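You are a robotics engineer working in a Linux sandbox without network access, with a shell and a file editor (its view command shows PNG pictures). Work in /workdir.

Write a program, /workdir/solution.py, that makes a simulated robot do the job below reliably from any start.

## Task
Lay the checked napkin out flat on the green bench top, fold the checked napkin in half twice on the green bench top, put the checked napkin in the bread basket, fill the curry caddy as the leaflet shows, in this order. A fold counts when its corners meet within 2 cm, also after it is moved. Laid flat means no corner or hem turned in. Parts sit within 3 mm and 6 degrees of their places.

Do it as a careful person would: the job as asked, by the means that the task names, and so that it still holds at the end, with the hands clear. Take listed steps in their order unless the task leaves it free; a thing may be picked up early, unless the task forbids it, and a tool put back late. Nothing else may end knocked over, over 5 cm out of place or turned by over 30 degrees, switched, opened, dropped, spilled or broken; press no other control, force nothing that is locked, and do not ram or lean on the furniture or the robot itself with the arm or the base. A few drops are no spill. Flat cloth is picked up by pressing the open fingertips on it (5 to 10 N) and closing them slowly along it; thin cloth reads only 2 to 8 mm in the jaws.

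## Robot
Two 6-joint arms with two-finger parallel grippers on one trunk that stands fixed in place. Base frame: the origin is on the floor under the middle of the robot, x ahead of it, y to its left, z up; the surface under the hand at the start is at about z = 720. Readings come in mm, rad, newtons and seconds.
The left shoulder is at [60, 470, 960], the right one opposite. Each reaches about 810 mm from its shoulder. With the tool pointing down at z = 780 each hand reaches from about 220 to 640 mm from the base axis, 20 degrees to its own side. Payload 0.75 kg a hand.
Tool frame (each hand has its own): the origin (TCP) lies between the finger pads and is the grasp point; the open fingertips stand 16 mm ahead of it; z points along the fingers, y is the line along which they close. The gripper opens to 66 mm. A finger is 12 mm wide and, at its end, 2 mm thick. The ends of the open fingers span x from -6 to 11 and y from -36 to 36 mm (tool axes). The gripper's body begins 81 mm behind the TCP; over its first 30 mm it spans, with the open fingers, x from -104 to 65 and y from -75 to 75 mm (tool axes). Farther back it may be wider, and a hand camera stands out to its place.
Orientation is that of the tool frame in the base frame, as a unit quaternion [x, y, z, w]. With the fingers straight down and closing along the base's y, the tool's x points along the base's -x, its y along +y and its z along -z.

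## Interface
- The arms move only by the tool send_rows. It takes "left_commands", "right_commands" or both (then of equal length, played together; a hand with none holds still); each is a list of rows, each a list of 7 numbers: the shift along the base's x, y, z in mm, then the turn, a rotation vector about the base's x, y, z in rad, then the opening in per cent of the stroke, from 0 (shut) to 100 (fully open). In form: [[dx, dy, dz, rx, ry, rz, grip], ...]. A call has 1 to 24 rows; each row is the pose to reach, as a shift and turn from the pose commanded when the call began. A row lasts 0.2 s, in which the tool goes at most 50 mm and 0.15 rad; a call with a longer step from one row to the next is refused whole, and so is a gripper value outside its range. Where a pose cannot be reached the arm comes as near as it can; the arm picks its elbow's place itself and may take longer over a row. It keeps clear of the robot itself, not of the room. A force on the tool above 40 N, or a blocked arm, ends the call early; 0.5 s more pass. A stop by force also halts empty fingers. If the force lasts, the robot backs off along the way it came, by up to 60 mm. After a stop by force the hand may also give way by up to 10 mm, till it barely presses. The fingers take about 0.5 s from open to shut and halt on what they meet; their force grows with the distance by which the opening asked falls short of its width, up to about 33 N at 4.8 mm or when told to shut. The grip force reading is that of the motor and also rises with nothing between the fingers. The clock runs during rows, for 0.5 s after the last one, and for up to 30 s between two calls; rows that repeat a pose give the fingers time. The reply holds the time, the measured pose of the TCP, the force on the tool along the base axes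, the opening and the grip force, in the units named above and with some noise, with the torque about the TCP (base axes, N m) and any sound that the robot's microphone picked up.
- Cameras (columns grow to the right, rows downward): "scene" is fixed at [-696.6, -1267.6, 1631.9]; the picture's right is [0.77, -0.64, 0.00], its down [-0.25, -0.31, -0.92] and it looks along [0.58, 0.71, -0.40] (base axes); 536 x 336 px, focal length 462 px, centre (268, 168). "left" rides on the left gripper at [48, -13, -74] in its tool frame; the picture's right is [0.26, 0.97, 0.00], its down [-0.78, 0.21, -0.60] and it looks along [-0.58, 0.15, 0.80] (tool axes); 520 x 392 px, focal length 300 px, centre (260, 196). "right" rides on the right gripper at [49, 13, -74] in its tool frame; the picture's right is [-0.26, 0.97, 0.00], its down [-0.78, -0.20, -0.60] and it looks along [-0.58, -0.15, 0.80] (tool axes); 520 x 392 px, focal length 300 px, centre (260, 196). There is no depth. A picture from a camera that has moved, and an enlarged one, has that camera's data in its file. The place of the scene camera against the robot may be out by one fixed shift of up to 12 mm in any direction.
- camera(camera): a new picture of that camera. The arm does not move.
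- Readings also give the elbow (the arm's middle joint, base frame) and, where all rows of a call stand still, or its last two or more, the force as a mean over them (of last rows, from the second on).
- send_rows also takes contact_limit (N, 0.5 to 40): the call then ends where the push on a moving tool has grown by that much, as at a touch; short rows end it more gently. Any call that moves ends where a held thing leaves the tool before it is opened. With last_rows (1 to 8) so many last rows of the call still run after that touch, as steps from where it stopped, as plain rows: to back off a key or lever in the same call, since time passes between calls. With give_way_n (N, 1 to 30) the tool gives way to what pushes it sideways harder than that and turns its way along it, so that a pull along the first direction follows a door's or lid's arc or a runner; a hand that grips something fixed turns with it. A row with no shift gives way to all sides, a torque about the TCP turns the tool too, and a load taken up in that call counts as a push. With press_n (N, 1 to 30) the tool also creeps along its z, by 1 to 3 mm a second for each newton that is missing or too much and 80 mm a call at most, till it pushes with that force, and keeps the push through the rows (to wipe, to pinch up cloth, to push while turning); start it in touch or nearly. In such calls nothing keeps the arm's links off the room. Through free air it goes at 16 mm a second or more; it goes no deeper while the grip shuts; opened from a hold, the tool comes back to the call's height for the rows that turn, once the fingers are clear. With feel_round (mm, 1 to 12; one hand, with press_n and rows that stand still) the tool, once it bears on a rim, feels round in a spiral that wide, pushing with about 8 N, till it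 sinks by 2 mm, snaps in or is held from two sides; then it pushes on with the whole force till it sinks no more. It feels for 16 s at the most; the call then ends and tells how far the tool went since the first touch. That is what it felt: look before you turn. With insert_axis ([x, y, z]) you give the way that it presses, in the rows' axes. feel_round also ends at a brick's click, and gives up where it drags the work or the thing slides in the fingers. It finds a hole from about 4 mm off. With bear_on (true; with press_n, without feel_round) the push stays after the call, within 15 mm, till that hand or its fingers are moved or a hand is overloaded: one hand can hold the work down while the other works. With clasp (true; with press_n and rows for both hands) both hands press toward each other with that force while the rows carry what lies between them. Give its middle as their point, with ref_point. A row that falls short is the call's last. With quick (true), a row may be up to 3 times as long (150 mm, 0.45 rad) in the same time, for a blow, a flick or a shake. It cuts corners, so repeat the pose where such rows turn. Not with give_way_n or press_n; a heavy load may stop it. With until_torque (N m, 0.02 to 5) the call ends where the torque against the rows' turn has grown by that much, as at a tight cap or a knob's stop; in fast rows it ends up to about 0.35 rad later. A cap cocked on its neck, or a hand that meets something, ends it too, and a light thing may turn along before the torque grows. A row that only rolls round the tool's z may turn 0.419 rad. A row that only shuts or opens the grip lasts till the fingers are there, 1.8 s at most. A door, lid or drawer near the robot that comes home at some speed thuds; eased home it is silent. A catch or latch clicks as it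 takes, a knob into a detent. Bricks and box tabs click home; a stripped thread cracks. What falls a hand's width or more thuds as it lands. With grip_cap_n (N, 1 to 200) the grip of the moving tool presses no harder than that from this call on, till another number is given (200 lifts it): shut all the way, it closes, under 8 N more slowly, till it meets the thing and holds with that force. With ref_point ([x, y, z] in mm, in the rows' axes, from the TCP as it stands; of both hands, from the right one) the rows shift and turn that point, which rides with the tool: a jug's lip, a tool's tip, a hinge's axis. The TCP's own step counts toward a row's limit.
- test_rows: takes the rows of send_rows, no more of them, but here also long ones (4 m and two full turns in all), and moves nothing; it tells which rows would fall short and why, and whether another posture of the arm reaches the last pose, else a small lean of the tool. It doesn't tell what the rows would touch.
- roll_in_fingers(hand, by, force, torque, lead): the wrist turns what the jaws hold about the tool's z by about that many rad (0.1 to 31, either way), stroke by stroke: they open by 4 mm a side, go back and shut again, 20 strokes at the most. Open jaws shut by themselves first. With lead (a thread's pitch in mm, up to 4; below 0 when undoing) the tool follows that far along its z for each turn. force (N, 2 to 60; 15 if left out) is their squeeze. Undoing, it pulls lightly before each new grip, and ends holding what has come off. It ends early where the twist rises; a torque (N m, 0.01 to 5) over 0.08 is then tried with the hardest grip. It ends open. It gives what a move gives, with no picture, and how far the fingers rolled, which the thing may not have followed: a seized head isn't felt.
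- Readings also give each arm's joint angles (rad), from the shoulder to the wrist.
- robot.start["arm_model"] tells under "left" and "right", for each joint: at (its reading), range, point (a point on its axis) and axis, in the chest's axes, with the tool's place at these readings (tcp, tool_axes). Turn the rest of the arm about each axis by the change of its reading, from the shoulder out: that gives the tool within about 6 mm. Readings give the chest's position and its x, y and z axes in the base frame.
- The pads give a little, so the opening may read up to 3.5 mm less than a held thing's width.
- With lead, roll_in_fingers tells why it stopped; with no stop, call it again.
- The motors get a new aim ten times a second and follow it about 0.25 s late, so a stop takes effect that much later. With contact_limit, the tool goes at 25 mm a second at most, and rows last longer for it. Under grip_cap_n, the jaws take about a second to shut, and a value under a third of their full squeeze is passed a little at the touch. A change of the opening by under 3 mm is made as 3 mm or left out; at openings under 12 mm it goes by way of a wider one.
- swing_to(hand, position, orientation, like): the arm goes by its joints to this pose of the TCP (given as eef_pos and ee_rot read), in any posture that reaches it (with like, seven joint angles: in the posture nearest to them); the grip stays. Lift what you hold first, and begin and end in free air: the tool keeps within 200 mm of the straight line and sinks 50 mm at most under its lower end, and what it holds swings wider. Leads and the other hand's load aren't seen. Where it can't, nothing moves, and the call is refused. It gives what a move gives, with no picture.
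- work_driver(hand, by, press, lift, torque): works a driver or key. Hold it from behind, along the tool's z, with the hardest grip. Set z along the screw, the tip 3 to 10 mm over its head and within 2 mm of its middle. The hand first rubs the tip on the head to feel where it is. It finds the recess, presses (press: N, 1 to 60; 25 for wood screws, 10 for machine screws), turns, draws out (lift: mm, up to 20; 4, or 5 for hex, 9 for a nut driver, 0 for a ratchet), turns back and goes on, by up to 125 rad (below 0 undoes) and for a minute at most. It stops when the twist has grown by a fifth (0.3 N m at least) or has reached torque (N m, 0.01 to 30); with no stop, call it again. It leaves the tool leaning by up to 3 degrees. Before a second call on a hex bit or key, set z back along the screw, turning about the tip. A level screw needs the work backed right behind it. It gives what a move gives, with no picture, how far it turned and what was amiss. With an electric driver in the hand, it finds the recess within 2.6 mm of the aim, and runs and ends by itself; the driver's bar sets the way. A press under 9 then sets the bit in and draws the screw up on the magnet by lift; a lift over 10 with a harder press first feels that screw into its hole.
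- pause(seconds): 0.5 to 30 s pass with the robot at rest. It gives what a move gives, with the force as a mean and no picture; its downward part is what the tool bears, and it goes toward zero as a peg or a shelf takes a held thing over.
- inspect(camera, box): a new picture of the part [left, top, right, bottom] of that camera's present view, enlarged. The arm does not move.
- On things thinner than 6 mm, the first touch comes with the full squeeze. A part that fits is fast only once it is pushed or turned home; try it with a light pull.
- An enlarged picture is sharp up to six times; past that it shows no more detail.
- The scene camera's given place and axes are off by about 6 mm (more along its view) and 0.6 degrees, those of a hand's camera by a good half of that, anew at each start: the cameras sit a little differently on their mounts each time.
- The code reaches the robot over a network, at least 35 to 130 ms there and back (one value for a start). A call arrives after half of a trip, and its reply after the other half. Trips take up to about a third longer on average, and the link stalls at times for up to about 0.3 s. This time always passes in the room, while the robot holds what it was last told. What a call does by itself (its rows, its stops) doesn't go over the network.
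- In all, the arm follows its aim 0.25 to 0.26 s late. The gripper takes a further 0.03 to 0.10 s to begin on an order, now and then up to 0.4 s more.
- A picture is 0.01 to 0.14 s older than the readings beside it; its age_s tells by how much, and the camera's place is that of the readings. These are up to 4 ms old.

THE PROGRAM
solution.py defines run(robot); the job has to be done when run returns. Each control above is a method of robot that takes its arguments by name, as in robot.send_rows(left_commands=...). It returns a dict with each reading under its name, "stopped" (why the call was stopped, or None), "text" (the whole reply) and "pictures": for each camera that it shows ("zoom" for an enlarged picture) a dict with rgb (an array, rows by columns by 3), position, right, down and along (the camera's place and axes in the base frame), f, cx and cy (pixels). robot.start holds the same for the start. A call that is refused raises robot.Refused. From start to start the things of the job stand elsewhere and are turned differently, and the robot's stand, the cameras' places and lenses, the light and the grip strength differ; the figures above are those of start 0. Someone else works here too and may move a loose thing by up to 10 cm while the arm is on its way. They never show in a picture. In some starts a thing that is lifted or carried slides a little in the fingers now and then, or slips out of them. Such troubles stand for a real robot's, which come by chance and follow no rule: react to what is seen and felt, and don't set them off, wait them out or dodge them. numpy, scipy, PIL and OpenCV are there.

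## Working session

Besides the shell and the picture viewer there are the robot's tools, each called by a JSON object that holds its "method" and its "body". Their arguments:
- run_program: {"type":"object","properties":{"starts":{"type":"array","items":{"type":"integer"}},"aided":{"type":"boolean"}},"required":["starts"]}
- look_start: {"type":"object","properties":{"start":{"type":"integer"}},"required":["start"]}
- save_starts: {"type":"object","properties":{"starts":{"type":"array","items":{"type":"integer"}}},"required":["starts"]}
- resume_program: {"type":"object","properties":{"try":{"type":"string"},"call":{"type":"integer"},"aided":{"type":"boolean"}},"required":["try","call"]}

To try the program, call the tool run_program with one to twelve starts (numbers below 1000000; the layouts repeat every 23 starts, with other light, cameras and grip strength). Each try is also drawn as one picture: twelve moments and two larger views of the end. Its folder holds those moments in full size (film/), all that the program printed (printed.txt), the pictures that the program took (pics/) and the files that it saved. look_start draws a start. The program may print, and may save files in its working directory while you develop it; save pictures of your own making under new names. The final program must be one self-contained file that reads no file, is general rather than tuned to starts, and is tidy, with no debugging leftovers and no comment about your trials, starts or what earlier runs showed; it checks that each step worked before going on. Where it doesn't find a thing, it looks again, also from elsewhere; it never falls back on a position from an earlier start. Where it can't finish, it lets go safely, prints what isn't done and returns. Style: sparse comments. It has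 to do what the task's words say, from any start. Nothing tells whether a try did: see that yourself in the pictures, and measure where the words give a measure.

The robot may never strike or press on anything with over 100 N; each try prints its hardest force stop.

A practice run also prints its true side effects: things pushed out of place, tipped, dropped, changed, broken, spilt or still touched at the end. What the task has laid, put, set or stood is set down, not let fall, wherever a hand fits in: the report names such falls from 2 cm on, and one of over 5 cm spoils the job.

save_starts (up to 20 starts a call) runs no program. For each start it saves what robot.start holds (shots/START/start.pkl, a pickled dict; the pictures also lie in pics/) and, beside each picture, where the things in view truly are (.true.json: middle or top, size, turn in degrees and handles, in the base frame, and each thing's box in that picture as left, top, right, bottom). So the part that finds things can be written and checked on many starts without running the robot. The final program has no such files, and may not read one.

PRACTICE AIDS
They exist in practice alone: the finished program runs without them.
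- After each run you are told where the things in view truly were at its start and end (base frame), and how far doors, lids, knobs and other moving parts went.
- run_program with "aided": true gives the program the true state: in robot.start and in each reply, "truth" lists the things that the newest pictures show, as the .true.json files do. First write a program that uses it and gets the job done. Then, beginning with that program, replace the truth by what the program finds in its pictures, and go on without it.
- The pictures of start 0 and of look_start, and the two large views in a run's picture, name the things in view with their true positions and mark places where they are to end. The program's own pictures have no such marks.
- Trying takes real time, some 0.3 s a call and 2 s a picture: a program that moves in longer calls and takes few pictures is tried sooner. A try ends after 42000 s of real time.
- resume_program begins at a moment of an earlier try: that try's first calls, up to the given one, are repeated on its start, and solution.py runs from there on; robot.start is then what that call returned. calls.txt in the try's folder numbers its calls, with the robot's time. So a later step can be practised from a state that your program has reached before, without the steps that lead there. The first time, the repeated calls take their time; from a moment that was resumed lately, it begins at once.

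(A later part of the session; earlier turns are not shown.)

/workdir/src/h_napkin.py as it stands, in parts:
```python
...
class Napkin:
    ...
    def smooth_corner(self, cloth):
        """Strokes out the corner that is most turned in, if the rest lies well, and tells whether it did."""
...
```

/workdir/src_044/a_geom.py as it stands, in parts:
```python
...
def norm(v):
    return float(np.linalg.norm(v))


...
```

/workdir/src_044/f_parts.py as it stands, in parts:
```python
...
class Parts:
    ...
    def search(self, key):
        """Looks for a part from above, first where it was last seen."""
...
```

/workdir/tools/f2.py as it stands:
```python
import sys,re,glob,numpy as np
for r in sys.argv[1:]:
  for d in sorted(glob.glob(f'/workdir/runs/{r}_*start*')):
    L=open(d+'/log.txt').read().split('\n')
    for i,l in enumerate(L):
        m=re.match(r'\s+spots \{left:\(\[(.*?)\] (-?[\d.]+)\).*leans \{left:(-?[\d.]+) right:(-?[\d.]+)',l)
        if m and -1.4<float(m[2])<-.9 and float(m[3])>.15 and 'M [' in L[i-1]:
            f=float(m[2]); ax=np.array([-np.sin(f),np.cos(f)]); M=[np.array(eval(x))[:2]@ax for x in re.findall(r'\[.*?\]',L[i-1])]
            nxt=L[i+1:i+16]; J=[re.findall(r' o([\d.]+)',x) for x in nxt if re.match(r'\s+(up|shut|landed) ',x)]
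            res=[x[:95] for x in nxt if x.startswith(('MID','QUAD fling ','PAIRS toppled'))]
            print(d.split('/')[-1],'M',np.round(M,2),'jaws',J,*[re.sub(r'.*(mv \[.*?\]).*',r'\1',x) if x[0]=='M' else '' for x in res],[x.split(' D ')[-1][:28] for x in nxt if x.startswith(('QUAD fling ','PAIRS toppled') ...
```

```bash
cd /workdir; for s in 9 4 8; do echo "=== $s"; grep -E "^ *(look|smooth_corner|first_fold|second_fold|lay|save|stow|pull|make_room|survey|slide) |seen|MID|QUAD hang " runs/045_start$s/log.txt | cut -c1-210; done
```

```text
=== 9
survey t=12 9 256.0 [425.  20.] [ 539.8 -322.8    1. ]
 look #20-23 t=23 () -> Cloth(0.30)
     seen [[317, 43], [415, -66], [591, 106], [457, 234]] box [189.6 263. ] lengths [146.6 185.  237.5 245.5] bite 42.5 D [109, 128, 150, 189, 213, 229]
 slide #25-52 t=70 ([ 430.  -320.2    1.6] Cloth(0.30)) -> None
  pull #52-63 t=86 (Cloth(0.30) [485.  14.]) -> None
  look #63-68 t=91 () -> Cloth(0.35)
     seen [[332, 69], [414, -106], [592, 24], [471, 213]] box [223.4 237.6] lengths [193.9 199.7 220.4 224. ] bite 38.2 D [118, 131, 175, 176, 198, 222]
  pull #68-78 t=111 (Cloth(0.35) [485. -24.]) -> None
  look #78-85 t=117 () -> Cloth(0.35)
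     seen [[330, -7], [472, -175], [616, -35], [501, 144]] box [219.5 238.9] lengths [200.7 213.  219.6 228.1] bite 33.9 D [99, 108, 155, 181, 184, 194]
  look #118-121 t=158 () -> Cloth(0.35)
     seen [[331, -9], [473, -174], [619, -32], [500, 144]] box [218.3 239.8] lengths [203.1 212.5 218.4 228.4] bite 36.5 D [99, 108, 155, 181, 184, 194]
 make_room #52-121 t=158 (Cloth(0.30)) -> Cloth(0.35)
 smooth_corner #121-121 t=158 (Cloth(0.35)) -> False
  lay #134-142 t=202 (_ -1.00) -> None
 look #142-147 t=207 () -> Cloth(0.63)
     seen [[121, 6], [373, -179], [557, -11], [303, 212]] box [275.9 338.6] lengths [250.1 275.1 312.4 338.6] bite 129.0 D [146, 220, 299, 301, 329, 332]
 smooth_corner #147-147 t=207 (Cloth(0.63)) -> False
 save #154-156 t=225 (_) -> None
 look #156-160 t=229 () -> Cloth(0.62)
     seen [[117, 12], [367, -182], [552, -7], [302, 216]] box [277.6 335.6] lengths [255.  275.2 316.6 335.6] bite 999.0 D [148, 213, 300, 303, 321, 327]
 smooth_corner #160-160 t=229 (Cloth(0.62)) -> False
 save #167-169 t=243 (_) -> None
 look #169-173 t=247 () -> Cloth(0.62)
     seen [[114, 25], [355, -188], [546, -10], [304, 222]] box [276.  335.5] lengths [261.2 272.8 321.9 335.5] bite 999.0 D [164, 205, 298, 314, 317, 327]
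 smooth_corner #173-173 t=247 (Cloth(0.62)) -> False
  lay #185-193 t=279 (_ -1.00) -> None
 look #193-198 t=284 () -> Cloth(0.34)
     seen [[231, 108], [330, -161], [501, -95], [372, 96]] box [186.2 287.2] lengths [140.9 183.2 230.5 286.3] bite 45.5 D [49, 96, 114, 220, 226, 257]
 smooth_corner #198-198 t=284 (Cloth(0.34)) -> False
  lay #210-218 t=320 (_ 1.00) -> None
 look #218-225 t=325 () -> Cloth(0.65)
     seen [[273, 78], [364, -131], [639, -94], [587, 186]] box [287.2 329.1] lengths [227.9 277.1 284.1 332. ] bite 29.1 D [192, 199, 278, 299, 335, 376]
 smooth_corner #225-225 t=325 (Cloth(0.65)) -> False
  lay #238-246 t=360 (_ -1.00) -> None
 look #246-250 t=364 () -> Cloth(1.00)
     seen [[254, 194], [261, -146], [592, -130], [589, 196]] box [335.1 340.4] lengths [326.  331.6 334.2 340.4] bite 19.9 D [301, 313, 328, 336, 437, 466]
 smooth_corner #250-256 t=375 (Cloth(1.00)) -> True
 look #256-262 t=379 () -> Cloth(1.00)
     seen [[284, 151], [302, -185], [636, -168], [621, 164]] box [336.7 338.8] lengths [332.6 334.6 336.7 337. ] bite 21.4 D [310, 314, 330, 333, 444, 465]
 smooth_corner #262-262 t=379 (Cloth(1.00)) -> False
  lay #278-286 t=414 (_ 1.00) -> None
 look #286-290 t=418 () -> Cloth(1.01)
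     seen [[257, -159], [593, -159], [589, 179], [257, 181]] box [338. 340.] lengths [332. 336. 338. 340.] bite 15.7 D [317, 319, 327, 337, 450, 468]
 smooth_corner #290-296 t=428 (Cloth(1.01)) -> True
 look #296-302 t=433 () -> Cloth(1.00)
     seen [[291, -195], [627, -197], [619, 143], [291, 143]] box [336. 340.] lengths [328.  336.  338.  340.1] bite 16.6 D [315, 316, 323, 336, 447, 464]
 smooth_corner #302-302 t=433 (Cloth(1.00)) -> False
  lay #317-325 t=469 (_ -1.00) -> None
 look #325-329 t=473 () -> Cloth(1.01)
     seen [[251, -141], [585, -143], [588, 193], [253, 196]] box [337.3 337.4] lengths [333.9 334.4 335.8 336.5] bite 19.9 D [310, 313, 328, 328, 439, 464]
 smooth_corner #329-335 t=484 (Cloth(1.01)) -> True
 look #335-341 t=488 () -> Cloth(1.01)
     seen [[292, -185], [624, -190], [624, 150], [293, 152]] box [337.2 339.9] lengths [330.8 332.3 337.  339.8] bite 16.0 D [312, 316, 324, 332, 444, 463]
 smooth_corner #341-341 t=488 (Cloth(1.01)) -> False
  lay #357-365 t=526 (_ 1.00) -> None
 look #365-369 t=530 () -> Cloth(1.02)
     seen [[259, -147], [596, -160], [612, 175], [274, 193]] box [339.7 340.6] lengths [336.2 336.4 338.2 340.6] bite 16.9 D [314, 315, 331, 334, 447, 467]
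 smooth_corner #369-375 t=540 (Cloth(1.02)) -> True
 look #375-381 t=545 () -> Cloth(1.02)
     seen [[297, -190], [632, -206], [646, 133], [311, 148]] box [337.1 341.5] lengths [335.  335.4 338.3 339.5] bite 16.2 D [315, 315, 327, 334, 447, 465]
 smooth_corner #381-381 t=545 (Cloth(1.02)) -> False
  lay #397-405 t=584 (_ -1.00) -> None
 look #405-409 t=588 () -> Cloth(1.02)
     seen [[263, -145], [593, -141], [595, 197], [257, 197]] box [338. 342.] lengths [330.  338.  338.  342.1] bite 18.2 D [311, 316, 332, 334, 445, 468]
 smooth_corner #409-415 t=599 (Cloth(1.02)) -> True
 look #415-421 t=603 () -> Cloth(1.01)
     seen [[294, 152], [301, -186], [636, -181], [629, 158]] box [335.3 340.3] lengths [334.5 335.  338.4 338.9] bite 18.0 D [314, 316, 331, 332, 447, 466]
 smooth_corner #421-421 t=603 (Cloth(1.01)) -> False
  lay #436-444 t=636 (_ 1.00) -> None
 look #444-448 t=640 () -> Cloth(1.02)
     seen [[259, -141], [594, -158], [614, 179], [276, 199]] box [338.9 340.5] lengths [335.5 337.6 338.6 340.5] bite 9.9 D [326, 328, 332, 334, 465, 469]
 smooth_corner #448-448 t=640 (Cloth(1.02)) -> False
MID flat moves(L,R) [[17.0, -19.0], [16.0, -19.0]] mv [ 16. -19. -19.  17.] dist [[-158.0, 134.0], [-157.0, 139.0]] jaws True good True
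 first_fold #448-474 t=669 (Cloth(1.02)) -> None
 look #474-478 t=673 () -> Cloth(0.52)
     seen [[343, -147], [515, -149], [515, 193], [345, 193]] box [172. 342.] lengths [170. 172. 340. 342.] bite 6.5 D [4, 8, 330, 332, 334, 336]
 smooth_corner #478-478 t=673 (Cloth(0.52)) -> False
  slide #478-482 t=680 ([390.  55.] 0.45) -> EXC
 second_fold #478-482 t=680 (Cloth(0.52)) -> EXC
=== 4
survey t=13 9 248.0 [420.  20.] [ 415.7 -270.1    0.2]
 look #20-23 t=24 () -> Cloth(0.22)
     seen [[318, 75], [380, -60], [555, -9], [479, 155]] box [179.9 180.1] lengths [149.2 179.7 179.9 181.9] bite 29.9 D [106, 111, 131, 140, 169, 216]
 slide #25-34 t=41 ([ 416.2 -309.9    0. ] Cloth(0.22)) -> None
  look #52-56 t=66 () -> Cloth(0.22)
     seen [[318, 76], [379, -61], [554, -9], [480, 154]] box [179.3 180.7] lengths [149.7 179.3 179.7 182.4] bite 30.1 D [106, 111, 131, 140, 169, 216]
 make_room #34-56 t=66 (Cloth(0.22)) -> Cloth(0.22)
 smooth_corner #56-56 t=66 (Cloth(0.22)) -> False
  lay #65-73 t=101 (_ -1.00) -> None
 look #73-77 t=105 () -> Cloth(0.51)
     seen [[229, 128], [277, -38], [599, 45], [515, 235]] box [206.2 331.4] lengths [173.4 208.  305.5 331.6] bite 25.2 D [97, 204, 302, 323, 338, 347]
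 smooth_corner #77-77 t=105 (Cloth(0.51)) -> False
  lay #90-98 t=145 (_ -1.00) -> None
 look #98-106 t=152 () -> Cloth(0.74)
     seen [[247, -155], [505, -91], [567, 133], [241, 165]] box [320. 326.] lengths [232.4 265.8 320.1 327.6] bite 20.2 D [133, 310, 315, 328, 335, 410]
 smooth_corner #106-106 t=152 (Cloth(0.74)) -> False
 save #114-116 t=167 (_) -> None
 look #116-125 t=176 () -> Cloth(0.73)
     seen [[234, -159], [538, -204], [581, 92], [263, 165]] box [324.  325.2] lengths [299.  306.8 324.6 326.2] bite 115.1 D [137, 300, 319, 320, 328, 410]
 smooth_corner #125-125 t=176 (Cloth(0.73)) -> False
  lay #137-145 t=209 (_ 1.00) -> None
 look #145-149 t=213 () -> Cloth(0.61)
     seen [[304, 19], [437, -221], [714, -80], [573, 174]] box [290.5 311.5] lengths [274.3 290.5 311.3 311.6] bite 102.3 D [145, 234, 310, 310, 314, 373]
 smooth_corner #149-149 t=213 (Cloth(0.61)) -> False
  lay #161-169 t=245 (_ -1.00) -> None
 look #169-174 t=250 () -> Cloth(0.81)
     seen [[221, 125], [294, -155], [593, -97], [513, 208]] box [310.3 320.9] lengths [288.9 303.4 305.3 315.1] bite 31.8 D [234, 247, 257, 310, 360, 379]
 smooth_corner #174-174 t=250 (Cloth(0.81)) -> False
  lay #187-195 t=290 (_ -1.00) -> None
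 look #195-200 t=295 () -> Cloth(0.96)
     seen [[245, 148], [278, -178], [605, -155], [580, 168]] box [331.4 337.7] lengths [323.7 327.7 327.8 335.1] bite 28.6 D [287, 291, 310, 330, 405, 453]
 smooth_corner #200-206 t=306 (Cloth(0.96)) -> True
 look #206-209 t=308 () -> Cloth(0.97)
     seen [[236, 127], [251, -208], [584, -180], [559, 146]] box [334.2 335.9] lengths [324.4 327.2 334.2 334.8] bite 25.8 D [296, 296, 313, 327, 416, 453]
 smooth_corner #209-209 t=308 (Cloth(0.97)) -> False
  lay #225-233 t=350 (_ -1.00) -> None
 look #233-240 t=356 () -> Cloth(0.95)
     seen [[236, 179], [254, -165], [583, -113], [533, 220]] box [333.9 343.7] lengths [299.5 333.9 336.7 344.9] bite 27.1 D [279, 298, 301, 335, 394, 461]
 smooth_corner #240-246 t=366 (Cloth(0.95)) -> True
 look #246-252 t=371 () -> Cloth(1.01)
     seen [[239, 137], [294, -198], [625, -144], [568, 189]] box [337.  339.6] lengths [333.5 335.4 337.1 339.6] bite 28.8 D [298, 300, 324, 330, 423, 460]
 smooth_corner #252-252 t=371 (Cloth(1.01)) -> False
  lay #267-275 t=404 (_ 1.00) -> None
 look #275-282 t=410 () -> Cloth(1.01)
     seen [[262, -155], [593, -157], [603, 181], [265, 184]] box [338.8 340.3] lengths [330.2 337.7 338.4 338.5] bite 24.4 D [295, 304, 333, 336, 422, 471]
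 smooth_corner #282-288 t=420 (Cloth(1.01)) -> True
 look #288-294 t=425 () -> Cloth(1.01)
     seen [[299, -199], [633, -193], [629, 143], [299, 143]] box [336. 342.] lengths [330.  334.1 336.  342. ] bite 25.8 D [299, 300, 326, 335, 421, 467]
 smooth_corner #294-294 t=425 (Cloth(1.01)) -> False
  lay #310-318 t=470 (_ 1.00) -> None
 look #318-322 t=474 () -> Cloth(0.86)
     seen [[256, 149], [309, -185], [583, -145], [539, 194]] box [286.4 342.2] lengths [276.3 286.4 337.5 342.3] bite 20.7 D [203, 249, 317, 331, 389, 399]
 smooth_corner #322-322 t=474 (Cloth(0.86)) -> False
 save #333-335 t=490 (_) -> None
 look #335-341 t=496 () -> Cloth(0.85)
     seen [[241, 144], [308, -192], [575, -144], [525, 193]] box [288.9 342.7] lengths [271.  288.  341.1 342.7] bite 13.3 D [206, 249, 316, 326, 391, 394]
 smooth_corner #341-341 t=496 (Cloth(0.85)) -> False
  lay #356-364 t=530 (_ -1.00) -> None
 look #364-371 t=536 () -> Cloth(1.01)
     seen [[238, -138], [562, -166], [587, 171], [250, 200]] box [338.3 343.2] lengths [325.2 337.5 338.1 338.8] bite 8.4 D [319, 329, 330, 331, 452, 474]
 smooth_corner #371-371 t=536 (Cloth(1.01)) -> False
MID flat moves(L,R) [[14.0, -20.0], [4.0, -22.0]] mv [ 14. -20. -22.   4.] dist [[-141.0, 153.0], [-145.0, 151.0]] jaws True good True
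 first_fold #371-397 t=566 (Cloth(1.01)) -> None
 look #397-401 t=570 () -> Cloth(0.52)
     seen [[347, -149], [515, -149], [515, 193], [343, 195]] box [172. 344.] lengths [168. 172. 342. 344.] bite 5.7 D [9, 14, 324, 330, 333, 339]
 smooth_corner #401-401 t=570 (Cloth(0.52)) -> False
  slide #401-408 t=583 ([390.  55.] 0.45) -> None
 second_fold #401-408 t=583 (Cloth(0.52)) -> None
 look #408-413 t=588 () -> Cloth(0.52)
     seen [[247, 175], [387, -140], [541, -74], [405, 241]] box [171.6 345.6] lengths [166.8 171.2 343.7 344.8] bite 5.8 D [9, 13, 324, 331, 333, 339]
 smooth_corner #413-413 t=588 (Cloth(0.52)) -> False
MID half moves(L,R) [[22.0, -19.0]] mv [ 21.  23. -20. -18.] dist [[-145.0, -137.0, 147.0, 153.0], [-139.0, -131.0, 153.0, 160.0]] jaws True good True
QUAD hang       len [ 12   4   0 -17] lat [-9 -2  4  7] z [53 52 38 49] D 33 tilt -0.01 -0.02 #430
  second_fold #413-477 t=681 (Cloth(0.52)) -> EXC
=== 8
survey t=14 9 252.0 [425.  20.] [ 390.3 -232.3    0. ]
 look #20-23 t=24 () -> Cloth(0.28)
     seen [[333, 63], [408, -49], [599, 67], [551, 211]] box [181.7 264.5] lengths [135.2 151.5 223.6 263.4] bite 29.3 D [118, 149, 211, 213, 214, 268]
 slide #25-34 t=41 ([ 390.6 -309.9   -0. ] Cloth(0.28)) -> None
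  look #66-69 t=81 () -> Cloth(0.28)
     seen [[333, 63], [408, -49], [600, 66], [550, 210]] box [182.2 262.8] lengths [135.8 152.8 223.1 262.3] bite 29.3 D [118, 149, 211, 213, 214, 268]
 make_room #34-69 t=81 (Cloth(0.28)) -> Cloth(0.28)
 smooth_corner #69-69 t=81 (Cloth(0.28)) -> False
  lay #82-90 t=127 (_ -1.00) -> None
 look #90-94 t=131 () -> Cloth(0.77)
     seen [[232, -142], [482, -196], [544, 133], [256, 186]] box [296.8 334.4] lengths [255.8 292.8 329.1 334.4] bite 29.8 D [200, 254, 304, 322, 368, 403]
 smooth_corner #94-94 t=131 (Cloth(0.77)) -> False
  lay #107-115 t=165 (_ 1.00) -> None
 look #115-122 t=171 () -> Cloth(0.95)
     seen [[266, 184], [285, -149], [580, -137], [600, 200]] box [335.3 341.4] lengths [295.8 334.  334.6 337.5] bite 37.4 D [239, 308, 327, 330, 378, 464]
 smooth_corner #122-128 t=182 (Cloth(0.95)) -> True
 look #128-134 t=187 () -> Cloth(0.94)
     seen [[299, 141], [316, -196], [614, -185], [625, 158]] box [326.1 342.7] lengths [298.3 326.1 337.2 343. ] bite 40.7 D [240, 300, 321, 328, 372, 460]
 smooth_corner #134-134 t=187 (Cloth(0.94)) -> False
  lay #150-158 t=223 (_ -1.00) -> None
 look #158-165 t=229 () -> Cloth(1.00)
     seen [[254, -155], [583, -157], [600, 177], [266, 185]] box [339.  339.6] lengths [329.5 333.7 334.  339.6] bite 27.5 D [293, 303, 331, 334, 414, 474]
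 smooth_corner #165-171 t=240 (Cloth(1.00)) -> True
 look #171-177 t=245 () -> Cloth(1.00)
     seen [[265, -166], [596, -176], [616, 159], [280, 174]] box [336.7 340.4] lengths [331.  335.5 336.7 340.4] bite 27.2 D [301, 308, 333, 333, 426, 473]
 smooth_corner #177-177 t=245 (Cloth(1.00)) -> False
  lay #193-201 t=286 (_ 1.00) -> None
 look #201-208 t=292 () -> Cloth(1.02)
     seen [[262, 165], [263, -173], [602, -170], [599, 167]] box [339.5 340.3] lengths [336.3 337.8 338.2 338.4] bite 28.5 D [305, 306, 333, 334, 430, 471]
 smooth_corner #208-214 t=303 (Cloth(1.02)) -> True
 look #214-220 t=308 () -> Cloth(1.02)
     seen [[283, -203], [619, -201], [621, 139], [285, 141]] box [340. 344.] lengths [336. 336. 340. 344.] bite 25.8 D [306, 309, 334, 334, 434, 471]
 smooth_corner #220-220 t=308 (Cloth(1.02)) -> False
  lay #236-244 t=345 (_ 1.00) -> None
 look #244-251 t=351 () -> Cloth(0.80)
     seen [[331, 171], [341, -169], [596, -160], [603, 184]] box [273.9 344.6] lengths [255.1 272.4 340.5 344.5] bite 16.9 D [172, 229, 308, 327, 369, 380]
 smooth_corner #251-251 t=351 (Cloth(0.80)) -> False
  lay #264-272 t=384 (_ -1.00) -> None
 look #272-276 t=388 () -> Cloth(0.93)
     seen [[233, -153], [512, -210], [587, 123], [261, 193]] box [333.9 345.2] lengths [284.8 333.9 341.3 347.6] bite 16.5 D [277, 322, 326, 328, 427, 458]
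 smooth_corner #276-276 t=388 (Cloth(0.93)) -> False
  lay #292-300 t=425 (_ 1.00) -> None
 look #300-307 t=431 () -> Cloth(1.03)
     seen [[263, -111], [599, -135], [623, 206], [286, 227]] box [338.2 341.5] lengths [337.  337.3 339.  341.5] bite 14.2 D [323, 325, 330, 332, 454, 473]
 smooth_corner #307-313 t=442 (Cloth(1.03)) -> True
 look #313-319 t=446 () -> Cloth(0.99)
     seen [[240, -151], [557, -170], [581, 169], [246, 190]] box [336.  340.8] lengths [317.5 336.  339.8 341.1] bite 11.8 D [324, 327, 328, 331, 457, 469]
 smooth_corner #319-319 t=446 (Cloth(0.99)) -> False
 save #330-332 t=464 (_) -> None
 look #332-338 t=470 () -> Cloth(0.94)
     seen [[241, -158], [538, -172], [562, 168], [245, 187]] box [317.7 344.9] lengths [297.2 317.7 341.6 345.1] bite 13.7 D [287, 325, 326, 331, 432, 465]
 smooth_corner #338-338 t=470 (Cloth(0.94)) -> False
  lay #354-362 t=510 (_ -1.00) -> None
 look #362-366 t=514 () -> Cloth(0.86)
     seen [[236, 186], [246, -149], [549, -116], [504, 219]] box [304.3 338.2] lengths [270.2 304.3 334.5 338.2] bite 11.0 D [278, 305, 319, 330, 432, 433]
 smooth_corner #366-366 t=514 (Cloth(0.86)) -> False
  lay #382-390 t=555 (_ 1.00) -> None
 look #390-397 t=561 () -> Cloth(1.03)
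     seen [[261, -118], [597, -145], [619, 196], [283, 217]] box [339.6 342.2] lengths [335.6 337.  337.3 342.2] bite 12.2 D [322, 326, 330, 332, 452, 474]
 smooth_corner #397-403 t=572 (Cloth(1.03)) -> True
 look #403-409 t=577 () -> Cloth(1.01)
     seen [[241, -149], [568, -173], [589, 169], [254, 189]] box [336.6 342.4] lengths [328.2 335.5 337.6 342.4] bite 10.4 D [324, 328, 330, 332, 455, 474]
 smooth_corner #409-409 t=577 (Cloth(1.01)) -> False
MID flat moves(L,R) [[14.0, -22.0], [16.0, -47.0]] mv [-47.  16.  14. -22.] dist [[-141.0, 120.0], [-152.0, 142.0]] jaws True good False
 first_fold #409-426 t=602 (Cloth(1.01)) -> None
 look #426-430 t=606 () -> Cloth(0.94)
     seen [[238, -141], [531, -183], [585, 155], [263, 197]] box [324.7 344.5] lengths [295.6 324.8 338.2 342.3] bite 12.1 D [280, 319, 326, 332, 436, 454]
 smooth_corner #430-430 t=606 (Cloth(0.94)) -> False
  lay #445-453 t=640 (_ -1.00) -> None
 look #453-460 t=646 () -> Cloth(0.96)
     seen [[254, -152], [588, -158], [588, 182], [275, 188]] box [335.  341.1] lengths [313.1 333.6 339.9 340.1] bite 21.4 D [291, 321, 323, 331, 445, 450]
 smooth_corner #460-466 t=657 (Cloth(0.96)) -> True
 look #466-472 t=662 () -> Cloth(0.97)
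     seen [[244, -167], [572, -173], [571, 167], [257, 169]] box [329.8 340.6] lengths [314.4 328.1 336.4 340.1] bite 10.6 D [291, 324, 324, 332, 445, 453]
 smooth_corner #472-472 t=662 (Cloth(0.97)) -> False
```

```bash
cd /workdir; python3 tools/f2.py 045 2>&1 | cut -c1-200 | head -40; python3 - <<'E'
import re,glob,numpy as np
for d in sorted(glob.glob('runs/045_start*')):
    L=open(d+'/log.txt').read().split('\n'); out=[]
    for i,l in enumerate(L):
        m=re.match(r' *look #\d+-(\d+) t=(\d+).*Cloth\(([\d.]+)\)',l)
        if m:
            a=float(m[3])
            if a>0.94 and L[i+1].startswith('NAP'):
                C=np.array(eval(re.search(r'(\[\[.*\]\])',L[i+1])[1]),float); b=re.search(r'bite ([\d.]+)',L[i+2])[1]
                s=[np.linalg.norm(C[k]-C[k-1])+np.linalg.norm(C[k]-C[k-3])+np.linalg.norm(C[k]-C[k-2]) for k in range(4)]; k=int(np.argmin(s))
                out.append('%.2f[b%s c%d -%d z%d]'%(a,b[:2],k,1127-s[k],C[k,2]))
            else: out.append('%.2f'%a)
        elif re.match(r' *lay #',l): out.append('L'+('+' if '_ 1.00' in l else '-'))
        elif re.match(r' *smooth_corner.*True',l): out.append('SM')
        elif re.match(r' *save #',l): out.append('SLIP')
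        elif re.match(r' *(first_fold|second_fold|stow) #',l): out.append(l.split()[0][:3].upper())
    print(d[9:],' '.join(out))
E
```

```text
045_start1 M [0.41 0.07] jaws [['2.4', '2.4'], ['2.4', '2.4']] mv [-19. -19.  18.  18.] []
045_start12 M [0.45 0.44] jaws [['10.4', '2.5'], ['10.4', '2.5'], ['10.6', '11.1']] mv [-13. -13.  23.  21.] []
045_start13 M [0.3  0.25] jaws [['3.6', '2.8'], ['3.6', '2.8'], ['9.4', '2.3']] mv [ 43. -17. -15.  33.] []
045_start15 M [ 0.46 -0.21] jaws [['2.7', '3.6'], ['2.7', '3.6']] mv [-22.  31.  36. -33.] []
045_start15 M [ 0.41 -0.24] jaws [['5.0', '2.5'], ['5.0', '2.5'], ['3.2', '2.5']] mv [-9. 33. 34. -7.] []
045_start15 M [0.43 0.08] jaws [['2.5', '2.5'], ['2.5', '2.5'], ['2.7', '2.5'], ['2.9', '2.7']] mv [-17.  17.  18. -18.]  ['12 tilt -0.15 -0.38 #418']
045_start18 M [0.36 0.28] jaws [['3.8', '2.2']] []
045_start21 M [0.29 0.17] jaws [['2.0', '1.7'], ['2.0', '1.7'], ['2.0', '1.7']] mv [-15. -12.  19.  24.]   ['34 tilt -0.15 -0.38 #246']
045_start4 M [-0.01  0.29] jaws [['2.4', '2.4'], ['2.4', '2.4'], ['2.8', '2.4'], ['3.1', '2.4']] mv [ 21.  23. -20. -18.]  ['18 tilt -0.15 -0.37 #436']
045_start5 M [0.49 0.35] jaws [['2.5', '1.7'], ['2.5', '1.7'], ['2.5', '1.7']] mv [-16.  -4.  12.  16.]   ['95 tilt -0.15 -0.37 #293']
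045_start6 M [ 0.22 -0.11] jaws [['2.6', '1.9'], ['2.6', '1.9'], ['2.7', '1.9']] mv [ 42. -29. -19.  16.]   ['50 tilt -0.15 -0.37 #213']
start0 0.28 0.26 0.26 L- 0.42 L+ 0.75 L- 0.99[b11 c3 -25 z1] SM 1.00[b10 c3 -15 z1] FIR 0.52 SEC 0.52 SEC 0.30 L- 0.23 L- 0.24 L- 0.32 L- 0.30 L- 0.33 L- 0.47 L+ 0.70 L- 0.75 L- 0.73 L+
start1 0.34 0.34 L+ 0.80 L- 0.87 L+ 0.78 L- 0.93 0.80 L+ 0.93 L- 0.97[b33 c1 -116 z1] SM 1.01[b34 c1 -115 z1] L+ 0.88 L- 0.82 L+ 0.99[b28 c1 -118 z1] SM 0.97[b28 c1 -111 z1] L- 1.00[b29 c1 -101 z1] SM 1.00[b28 c1 -98 z1] L- 0.78 L+ 0.99[b16 c1 -43 z22] SM 1.01[b10 c3 -6 z1] FIR 0.52 SEC 0.52 SEC
start12 0.24 L+ 0.53 L- 0.97[b16 c3 -38 z1] SM 1.00[b14 c1 -14 z9] FIR 0.53 SEC 0.52 SEC 0.47 L+ 0.36 L- 0.41 L+ 0.53 L- 0.80 L+ 0.81 L- 0.91 L+ 0.98[b11 c0 -44 z10] L- SLIP 0.47 L- 0.85 L+ 0.92 L- 0.97[b27 c3 -74 z5] SM 1.01[b9. c1 -22 z14] FIR
start13 0.21 0.21 L- 0.22 L+ 0.46 L- 0.87 SLIP 0.93 L+ 1.01[b49 c3 -195 z2] L- 1.03[b10 c3 --6 z2] FIR 0.52 SEC 0.52 SEC 0.50 L+ 0.44 L- 0.28 0.28 L+ 0.28 L- 0.40 L- 0.35 L- 0.25 L+
start15 0.30 L- 0.64 L+ 0.77 L- 0.99[b11 c1 -31 z2] SM 1.00[b11 c3 -13 z1] FIR 0.52 SEC 0.51 SEC 0.50 SEC 0.50 L+ 0.35 L- 0.47 L+ 0.52 L- 0.82 L+ 0.94 L- 1.02[b8. c1 --2 z4] FIR 0.51 SEC 0.51 SEC
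start18 0.30 L+ 0.45 L+ 0.65 L- 0.75 L+ 0.86 L- 0.89 L+ 0.88 SLIP 0.85 L- 0.88 L+ 1.01[b11 c1 -21 z1] SM 0.98[b9. c2 -15 z9] 0.90 SLIP 0.94 L- 0.94 SM 0.77 0.74 SLIP 0.75 SLIP 0.75 L+ 1.03[b8. c2 --2 z7] FIR 0.53 SEC 0.53 SEC
start21 0.30 0.30 L- 0.57 L+ 1.01[b16 c1 -13 z1] SM 0.96[b10 c1 -9 z1] L- 0.82 L+ 1.01[b8. c1 -12 z1] FIR 0.53 SEC 0.53 SEC 0.29 L+ 0.25 SLIP 0.25 L- 0.24 L- 0.24 L- 0.40 L- 0.50 L+ 0.47 L- 0.95[b14 c1 -45 z1] SM 0.93 L+
start4 0.22 0.22 L- 0.51 L- 0.74 SLIP 0.73 L+ 0.61 L- 0.81 L- 0.96[b28 c3 -143 z2] SM 0.97[b25 c3 -118 z1] L- 0.95[b27 c3 -132 z1] SM 1.01[b28 c3 -104 z2] L+ 1.01[b24 c3 -103 z1] SM 1.01[b25 c3 -105 z1] L+ 0.86 SLIP 0.85 L- 1.01[b8. c3 -26 z9] FIR 0.52 SEC 0.52 SEC
start5 0.29 0.29 L- 0.40 L+ 0.68 L- L- SLIP 0.36 L- 0.43 L+ 0.89 L- 1.00[b15 c1 -44 z9] SM 1.01[b11 c1 -33 z12] FIR 0.52 SEC 0.52 SEC 0.28 L+ 0.21 L- SLIP 0.34 L- 0.28 L+ 0.45 L- 0.43 L+ 0.62
start6 0.28 0.28 L- 0.46 L+ 0.90 SLIP 0.95[b12 c1 -40 z5] SM 0.99[b10 c2 -12 z4] FIR 0.51 SEC 0.52 SEC 0.29 L- 0.27 L- 0.26 L- 0.22 L- 0.23 L+ 0.31 L- 0.29 L+ 0.22 L- 0.31 L+ SLIP 0.32
start8 0.28 0.28 L- 0.77 L+ 0.95[b37 c1 -200 z1] SM 0.94 L- 1.00[b27 c1 -114 z0] SM 1.00[b27 c1 -91 z0] L+ 1.02[b28 c1 -84 z1] SM 1.02[b25 c1 -75 z1] L+ 0.80 L- 0.93 L+ 1.03[b14 c1 -23 z13] SM 0.99[b11 c1 -17 z6] SLIP 0.94 L- 0.86 L+ 1.03[b12 c1 -25 z13] SM 1.01[b10 c1 -18 z13] FIR 0.94 L- 0.96[b21 c2 -69 z1] SM 0.97[b10 c2 -65 z1]
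start9 0.30 0.35 0.35 0.35 L- 0.63 SLIP 0.62 SLIP 0.62 L- 0.34 L+ 0.65 L- 1.00[b19 c1 -74 z1] SM 1.00[b21 c1 -57 z1] L+ 1.01[b15 c1 -39 z1] SM 1.00[b16 c1 -47 z1] L- 1.01[b19 c1 -63 z0] SM 1.01[b16 c1 -53 z0] L+ 1.02[b16 c1 -49 z0] SM 1.02[b16 c1 -49 z0] L- 1.02[b18 c1 -53 z1] SM 1.01[b18 c1 -48 z1] L+ 1.02[b9. c1 -7 z1] FIR 0.52 SEC
```

```bash
cd /workdir; for d in runs/045_start*; do echo "== $d"; grep -E -B9 "^ *save #" $d/log.txt | grep -E "up l|up r|! call|save #|spots" | cut -c1-190; done | head -90; grep -h "shut l" runs/045_*/log.txt | sed -E 's/.* o([0-9.]+) r .* o([0-9.]+)/\1 \2/' | tr '\n' ';'
```

```text
== runs/045_start0
== runs/045_start1
== runs/045_start12
   ! call 375 t=516.5 lay.fling ['stopped in row 6 (left hand): the held thing left the tool; the commanded pose is now the measured one']
 save #376-378 t=524 (_) -> None
== runs/045_start13
     spots {left:([496.1 140.4] 0.19) right:([532.1 -80.8] 0.02)} leans {left:-0.00 right:0.25} floor {left:-2.35 right:-0.42}
    up l [492.  138.7   1.7] F[-1.9  1.5 -1.4] o0.0 r [528.4 -82.    5.4] F[-1.  -0.9 -0.9] o1.8
 save #157-159 t=221 (_) -> None
== runs/045_start15
== runs/045_start18
     spots {left:([319.8 159.2] -0.07) right:([307.9 -80.8] -0.07)} leans {left:-0.00 right:-0.00} floor {left:-0.89 right:-0.55}
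    up l [315.9 160.8   8.6] F[-0.1 -0.3 -2.6] o0.0 r [310.1 -80.7   6.1] F[ 1.9  2.8 -0. ] o3.1
 save #198-200 t=282 (_) -> None
     spots {left:([298.9 107.6] 0.14) right:([ 323.5 -151.5] 0.16)} leans {left:-0.00 right:-0.00} floor {left:-0.62 right:-0.63}
    up l [296.1 108.1   6.7] F[-0.1 -0.6 -0.2] o1.6 r [ 320.  -153.1    7.9] F[ 1.1  1.1 -0.5] o0.0
 save #300-302 t=433 (_) -> None
     spots {left:([407.1 159. ] 0.28) right:([ 460.7 -126.1] 0.20)} leans {left:-0.00 right:-0.00} floor {left:-2.13 right:-0.36}
    up l [408.6 157.4   4.3] F[ 2.2 -2.5 -0.1] o0.0 r [ 461.3 -130.6    5.3] F[ 1.9  1.6 -1.3] o2.2
 save #372-374 t=545 (_) -> None
     spots {left:([414.5 154.7] 0.24) right:([ 462.7 -125.9] 0.25)} leans {left:-0.00 right:-0.00} floor {left:-2.41 right:-0.45}
    up l [416.9 157.4   4.9] F[ 1.4 -1.8 -2.4] o0.0 r [ 460.1 -131.7    5.1] F[ 1.6  1.5 -1. ] o1.8
 save #387-389 t=565 (_) -> None
== runs/045_start21
     spots {left:([440.   62.1] 0.25) right:([473.4 -57.4] 0.48)} leans {left:0.45 right:0.45} floor {left:-4.61 right:2.39}
    up l [439.2  62.7   5.2] F[ 0.9 -0.7 -1.3] o4.0 r [474.2 -64.    9.7] F[ 2.3  1.8 -0.9] o0.0
 save #286-288 t=390 (_) -> None
== runs/045_start4
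     spots {left:([524.9 100.8] -0.27) right:([416.7 -85.2] -1.12)} leans {left:0.20 right:0.15} floor {left:-1.75 right:-0.36}
    up l [523.9 111.7   6.9] F[-1.4  0.8 -1.5] o0.0 r [415.7 -84.6   6.2] F[ 1.6  2.2 -2.5] o2.4
 save #114-116 t=167 (_) -> None
     spots {left:([302.3 134. ] 0.15) right:([ 343.  -125.5] 0.16)} leans {left:-0.00 right:-0.00} floor {left:-1.54 right:-0.90}
    up l [303.7 138.3   7.7] F[-0.2 -0.  -2. ] o0.0 r [ 342.7 -133.5    7. ] F[ 2.8  3.  -0.6] o1.8
 save #333-335 t=490 (_) -> None
== runs/045_start5
 save #117-128 t=185 (_) -> None
 save #339-350 t=503 (_) -> None
== runs/045_start6
     spots {left:([280.  158.5] -0.04) right:([ 294.1 -105.5] 0.16)} leans {left:-0.00 right:-0.00} floor {left:-0.73 right:-0.87}
    up l [280.3 162.    9.6] F[ 0.2 -0.6 -2.7] o0.0 r [ 291.1 -108.2    8.7] F[ 2.1  3.2 -0.8] o1.9
 save #128-130 t=186 (_) -> None
   ! call 440 t=654.8 lay.fling ['stopped in row 7 (right hand): the held thing left the tool; the commanded pose is now the measured one']
 save #441-443 t=658 (_) -> None
== runs/045_start8
     spots {left:([286.  167.5] 0.04) right:([286. -94.] 0.00)} leans {left:-0.00 right:-0.00} floor {left:1.00 right:-1.03}
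    up l [285.5 165.9  13.1] F[ 1.8 -2.4 -2. ] o0.0 r [ 284.7 -103.     8. ] F[ 1.4  2.6 -0.1] o10.2
 save #330-332 t=464 (_) -> None
== runs/045_start9
     spots {left:([293.9 160.7] 0.99) right:([511.4 -12. ] -0.00)} leans {left:-0.00 right:0.55} floor {left:-1.97 right:4.02}
    up l [293.8 160.9   7.6] F[ 0.6 -0.8 -0.7] o1.8 r [512.1 -21.1  11.6] F[ 7.4  5.5 -3.4] o0.0
 save #154-156 t=225 (_) -> None
     spots {left:([301.7 156.2] 0.92) right:([503.8 -10. ] 0.00)} leans {left:-0.00 right:0.45} floor {left:-2.40 right:3.62}
    up l [300.7 154.5   6.6] F[ 0.9 -0.6 -0.6] o1.8 r [505.7 -16.7  11.4] F[ 6.6  5.7 -3. ] o0.0
 save #167-169 t=243 (_) -> None
1.9 1.9;2.2 1.9;2.0 1.8;2.4 2.4;2.0 1.8;10.4 2.5;1.8 1.9;3.6 2.8;2.0 2.0;2.7 3.6;5.0 2.5;2.0 1.8;2.5 2.5;2.0 1.8;2.3 2.0;2.0 1.7;1.8 1.8;2.4 2.4;2.0 2.0;2.5 1.7;1.7 1.9;2.6 1.9;2.0 1.7;1.9 1.8;
```

```bash
cd /workdir
cat exp/r21.py | head -60; sed -n 1,60p src/d_bench.py
```

```text
def state(hold,tag):
    rig=hold.rig; print('  LV',tag,*['%s M %.2f F %.1f ang %.2f z %.1f |'%(h[0],rig.moment(h)[:2]@perp(heading(hold.spots[h][1])),rig.read[h+'_force'][2],math.degrees(math.asin(rig.pose(h)[1][2,1]*np.sign(rig.pose(h)[1][:2,1]@heading(hold.spots[h][1])))),rig.pose(h)[0][2]-720) for h in hold.hands])
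_level=Hold.level; _nudge=Rig.nudge
def level(s):
    G['hold']=s; state(s,'touch'); _level(s)
    if 'off' in G['V']: s.rig.nudge({h:np.r_[0,0,0,math.radians(o)*vec(*perp(heading(s.spots[h][1])),0)] for h,o in zip(HANDS,G['V']['off'])})
Hold.level=level
def nudge(s,steps): _nudge(s,steps); state(G['hold'],'nudge '+brief({h[0]:float(v[2]) for h,v in steps.items()}))
Rig.nudge=nudge
def body(rig):
    global PINCHING
    G['V']=V=variant(); nap=resumed(rig,'/workdir/runs/045_start15/state.pkl',2); cloth=nap.look(); C0=true3()[:,:2]
    if 'to' in V: PINCHING=tuple((t,z,60-(60-o)*(60-V['to'])/33) for t,z,o in PINCHING)
    if V.get('peel'):
        cs=cloth.corners(); across=wrap(cloth.turn()+math.pi/2,math.pi); m=cs.mean(0); m=m-heading(across)*(cloth.reach(m,-heading(across))-HEM_INSET)
        hold=Hold(rig,side_by_side(m,across,240)); hold.pinch(None,12,V['peel']); mid(hold,C0); rig.lift(HANDS,25); nap.hang(hold,-1); nap.lay(hold,-1); nap.look(); return
    across=wrap(cloth.turn()+math.pi/2,math.pi); hold=Hold(rig,cloth.midline(across-math.pi/2,V.get('gap',NARROW)),['left'])
    hold.pinch(cloth,V['F'],V['rise']); mid(hold,C0); rig.lift(HANDS,25)
    start,facing=hold.middle,hold.facing; end,turn=QUARTER_PLACE[:2],QUARTER_PLACE[2]
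    hold.carry((start,110,facing),(start,180,facing),step=24)
    hold.carry(*[(start+(end-start)*t,190,facing+(turn-facing)*t) for t in (.25,.5,.75)],step=24,turn=.09); quad('hang',hold)
    hold.fling(end,turn,1,[(d,z,-.85) for d,z,_ in FOLD_FLING],((45,44,-.7),(20,26,-.7),(0,12,-.55))); quad('fling',hold)


# ---------------------------------------------------------------- the bench and what stands on it

CELL = 4.0
MAP = np.dstack(np.meshgrid(np.arange(120, 820, CELL), np.arange(-640, 820, CELL), indexing="ij"))
LOOSE = [(kind, colour) for kind in ("pot", "lid") for colour in COLOURS]
CADDY_HALF = (110.0, 38.0)
NAPKIN = 330.0
# where both hands can work close together: the middle of the napkin folded once, and the second fold
HALF_PLACE, QUARTER_PLACE = vec(390, 55, 0.45), vec(420, 35, -0.6)


def disc(cells):
    return cv2.getStructuringElement(cv2.MORPH_ELLIPSE, (cells, cells))


def opened(mask, cells):
    return cv2.morphologyEx(mask.astype(np.uint8), cv2.MORPH_OPEN, disc(cells)) > 0


def largest(mask, weight=None):
    count, label = cv2.connectedComponents(mask.astype(np.uint8), connectivity=4)
    size = np.bincount(label.ravel(), (mask if weight is None else mask & weight).ravel(), count)
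    return (label == size.argmax()) & mask


def filled_hull(mask):
    out = np.zeros(mask.shape, np.uint8)
    if mask.any():
        cv2.fillConvexPoly(out, cv2.convexHull(np.argwhere(mask)[:, ::-1].astype(np.int32)), 1)
    return out > 0


def distance_to(mask):
    return CELL * (ndimage.distance_transform_edt(~mask) - ndimage.distance_transform_edt(mask))


def on_map(field, xy):
    return sample(field, (np.asarray(xy)[..., 1::-1] - MAP[0, 0, ::-1]) / CELL, 999.0)


class Bench:
    """The bench top as a map, with the places of the things on it."""

    def __init__(self, views, parts, basket):
        self.parts, self.basket = parts, basket
        free = np.zeros(MAP.shape[:2], bool)
        for v in views:
            uv = v.pixels(MAP)
            seen = (sample(v.free, uv) > 0.99) & (np.linalg.norm(MAP - v.p[:2], axis=2) < 1.3 * (v.p[2] - BENCH))
            free |= seen & (sample(v.mask("bench"), uv) > 0.9)
        top = filled_hull(largest(opened(free, 5)))
        self.front = float(np.median(MAP[top.argmax(0), 0, 0][top.any(0)])) + 8
        self.to_wall = distance_to(~top[len(top) // 2][None].repeat(len(top), 0))
        self.right_end = float(MAP[0, (self.to_wall[0] > 0).argmax(), 1])
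        known = self.to_parts(MAP) < 12
        known |= self.to_caddy(MAP) < 12
        known |= box_distance(MAP, basket, BASKET / 2) < 15
        holes = opened(top & ~free & ~known, 7)
```

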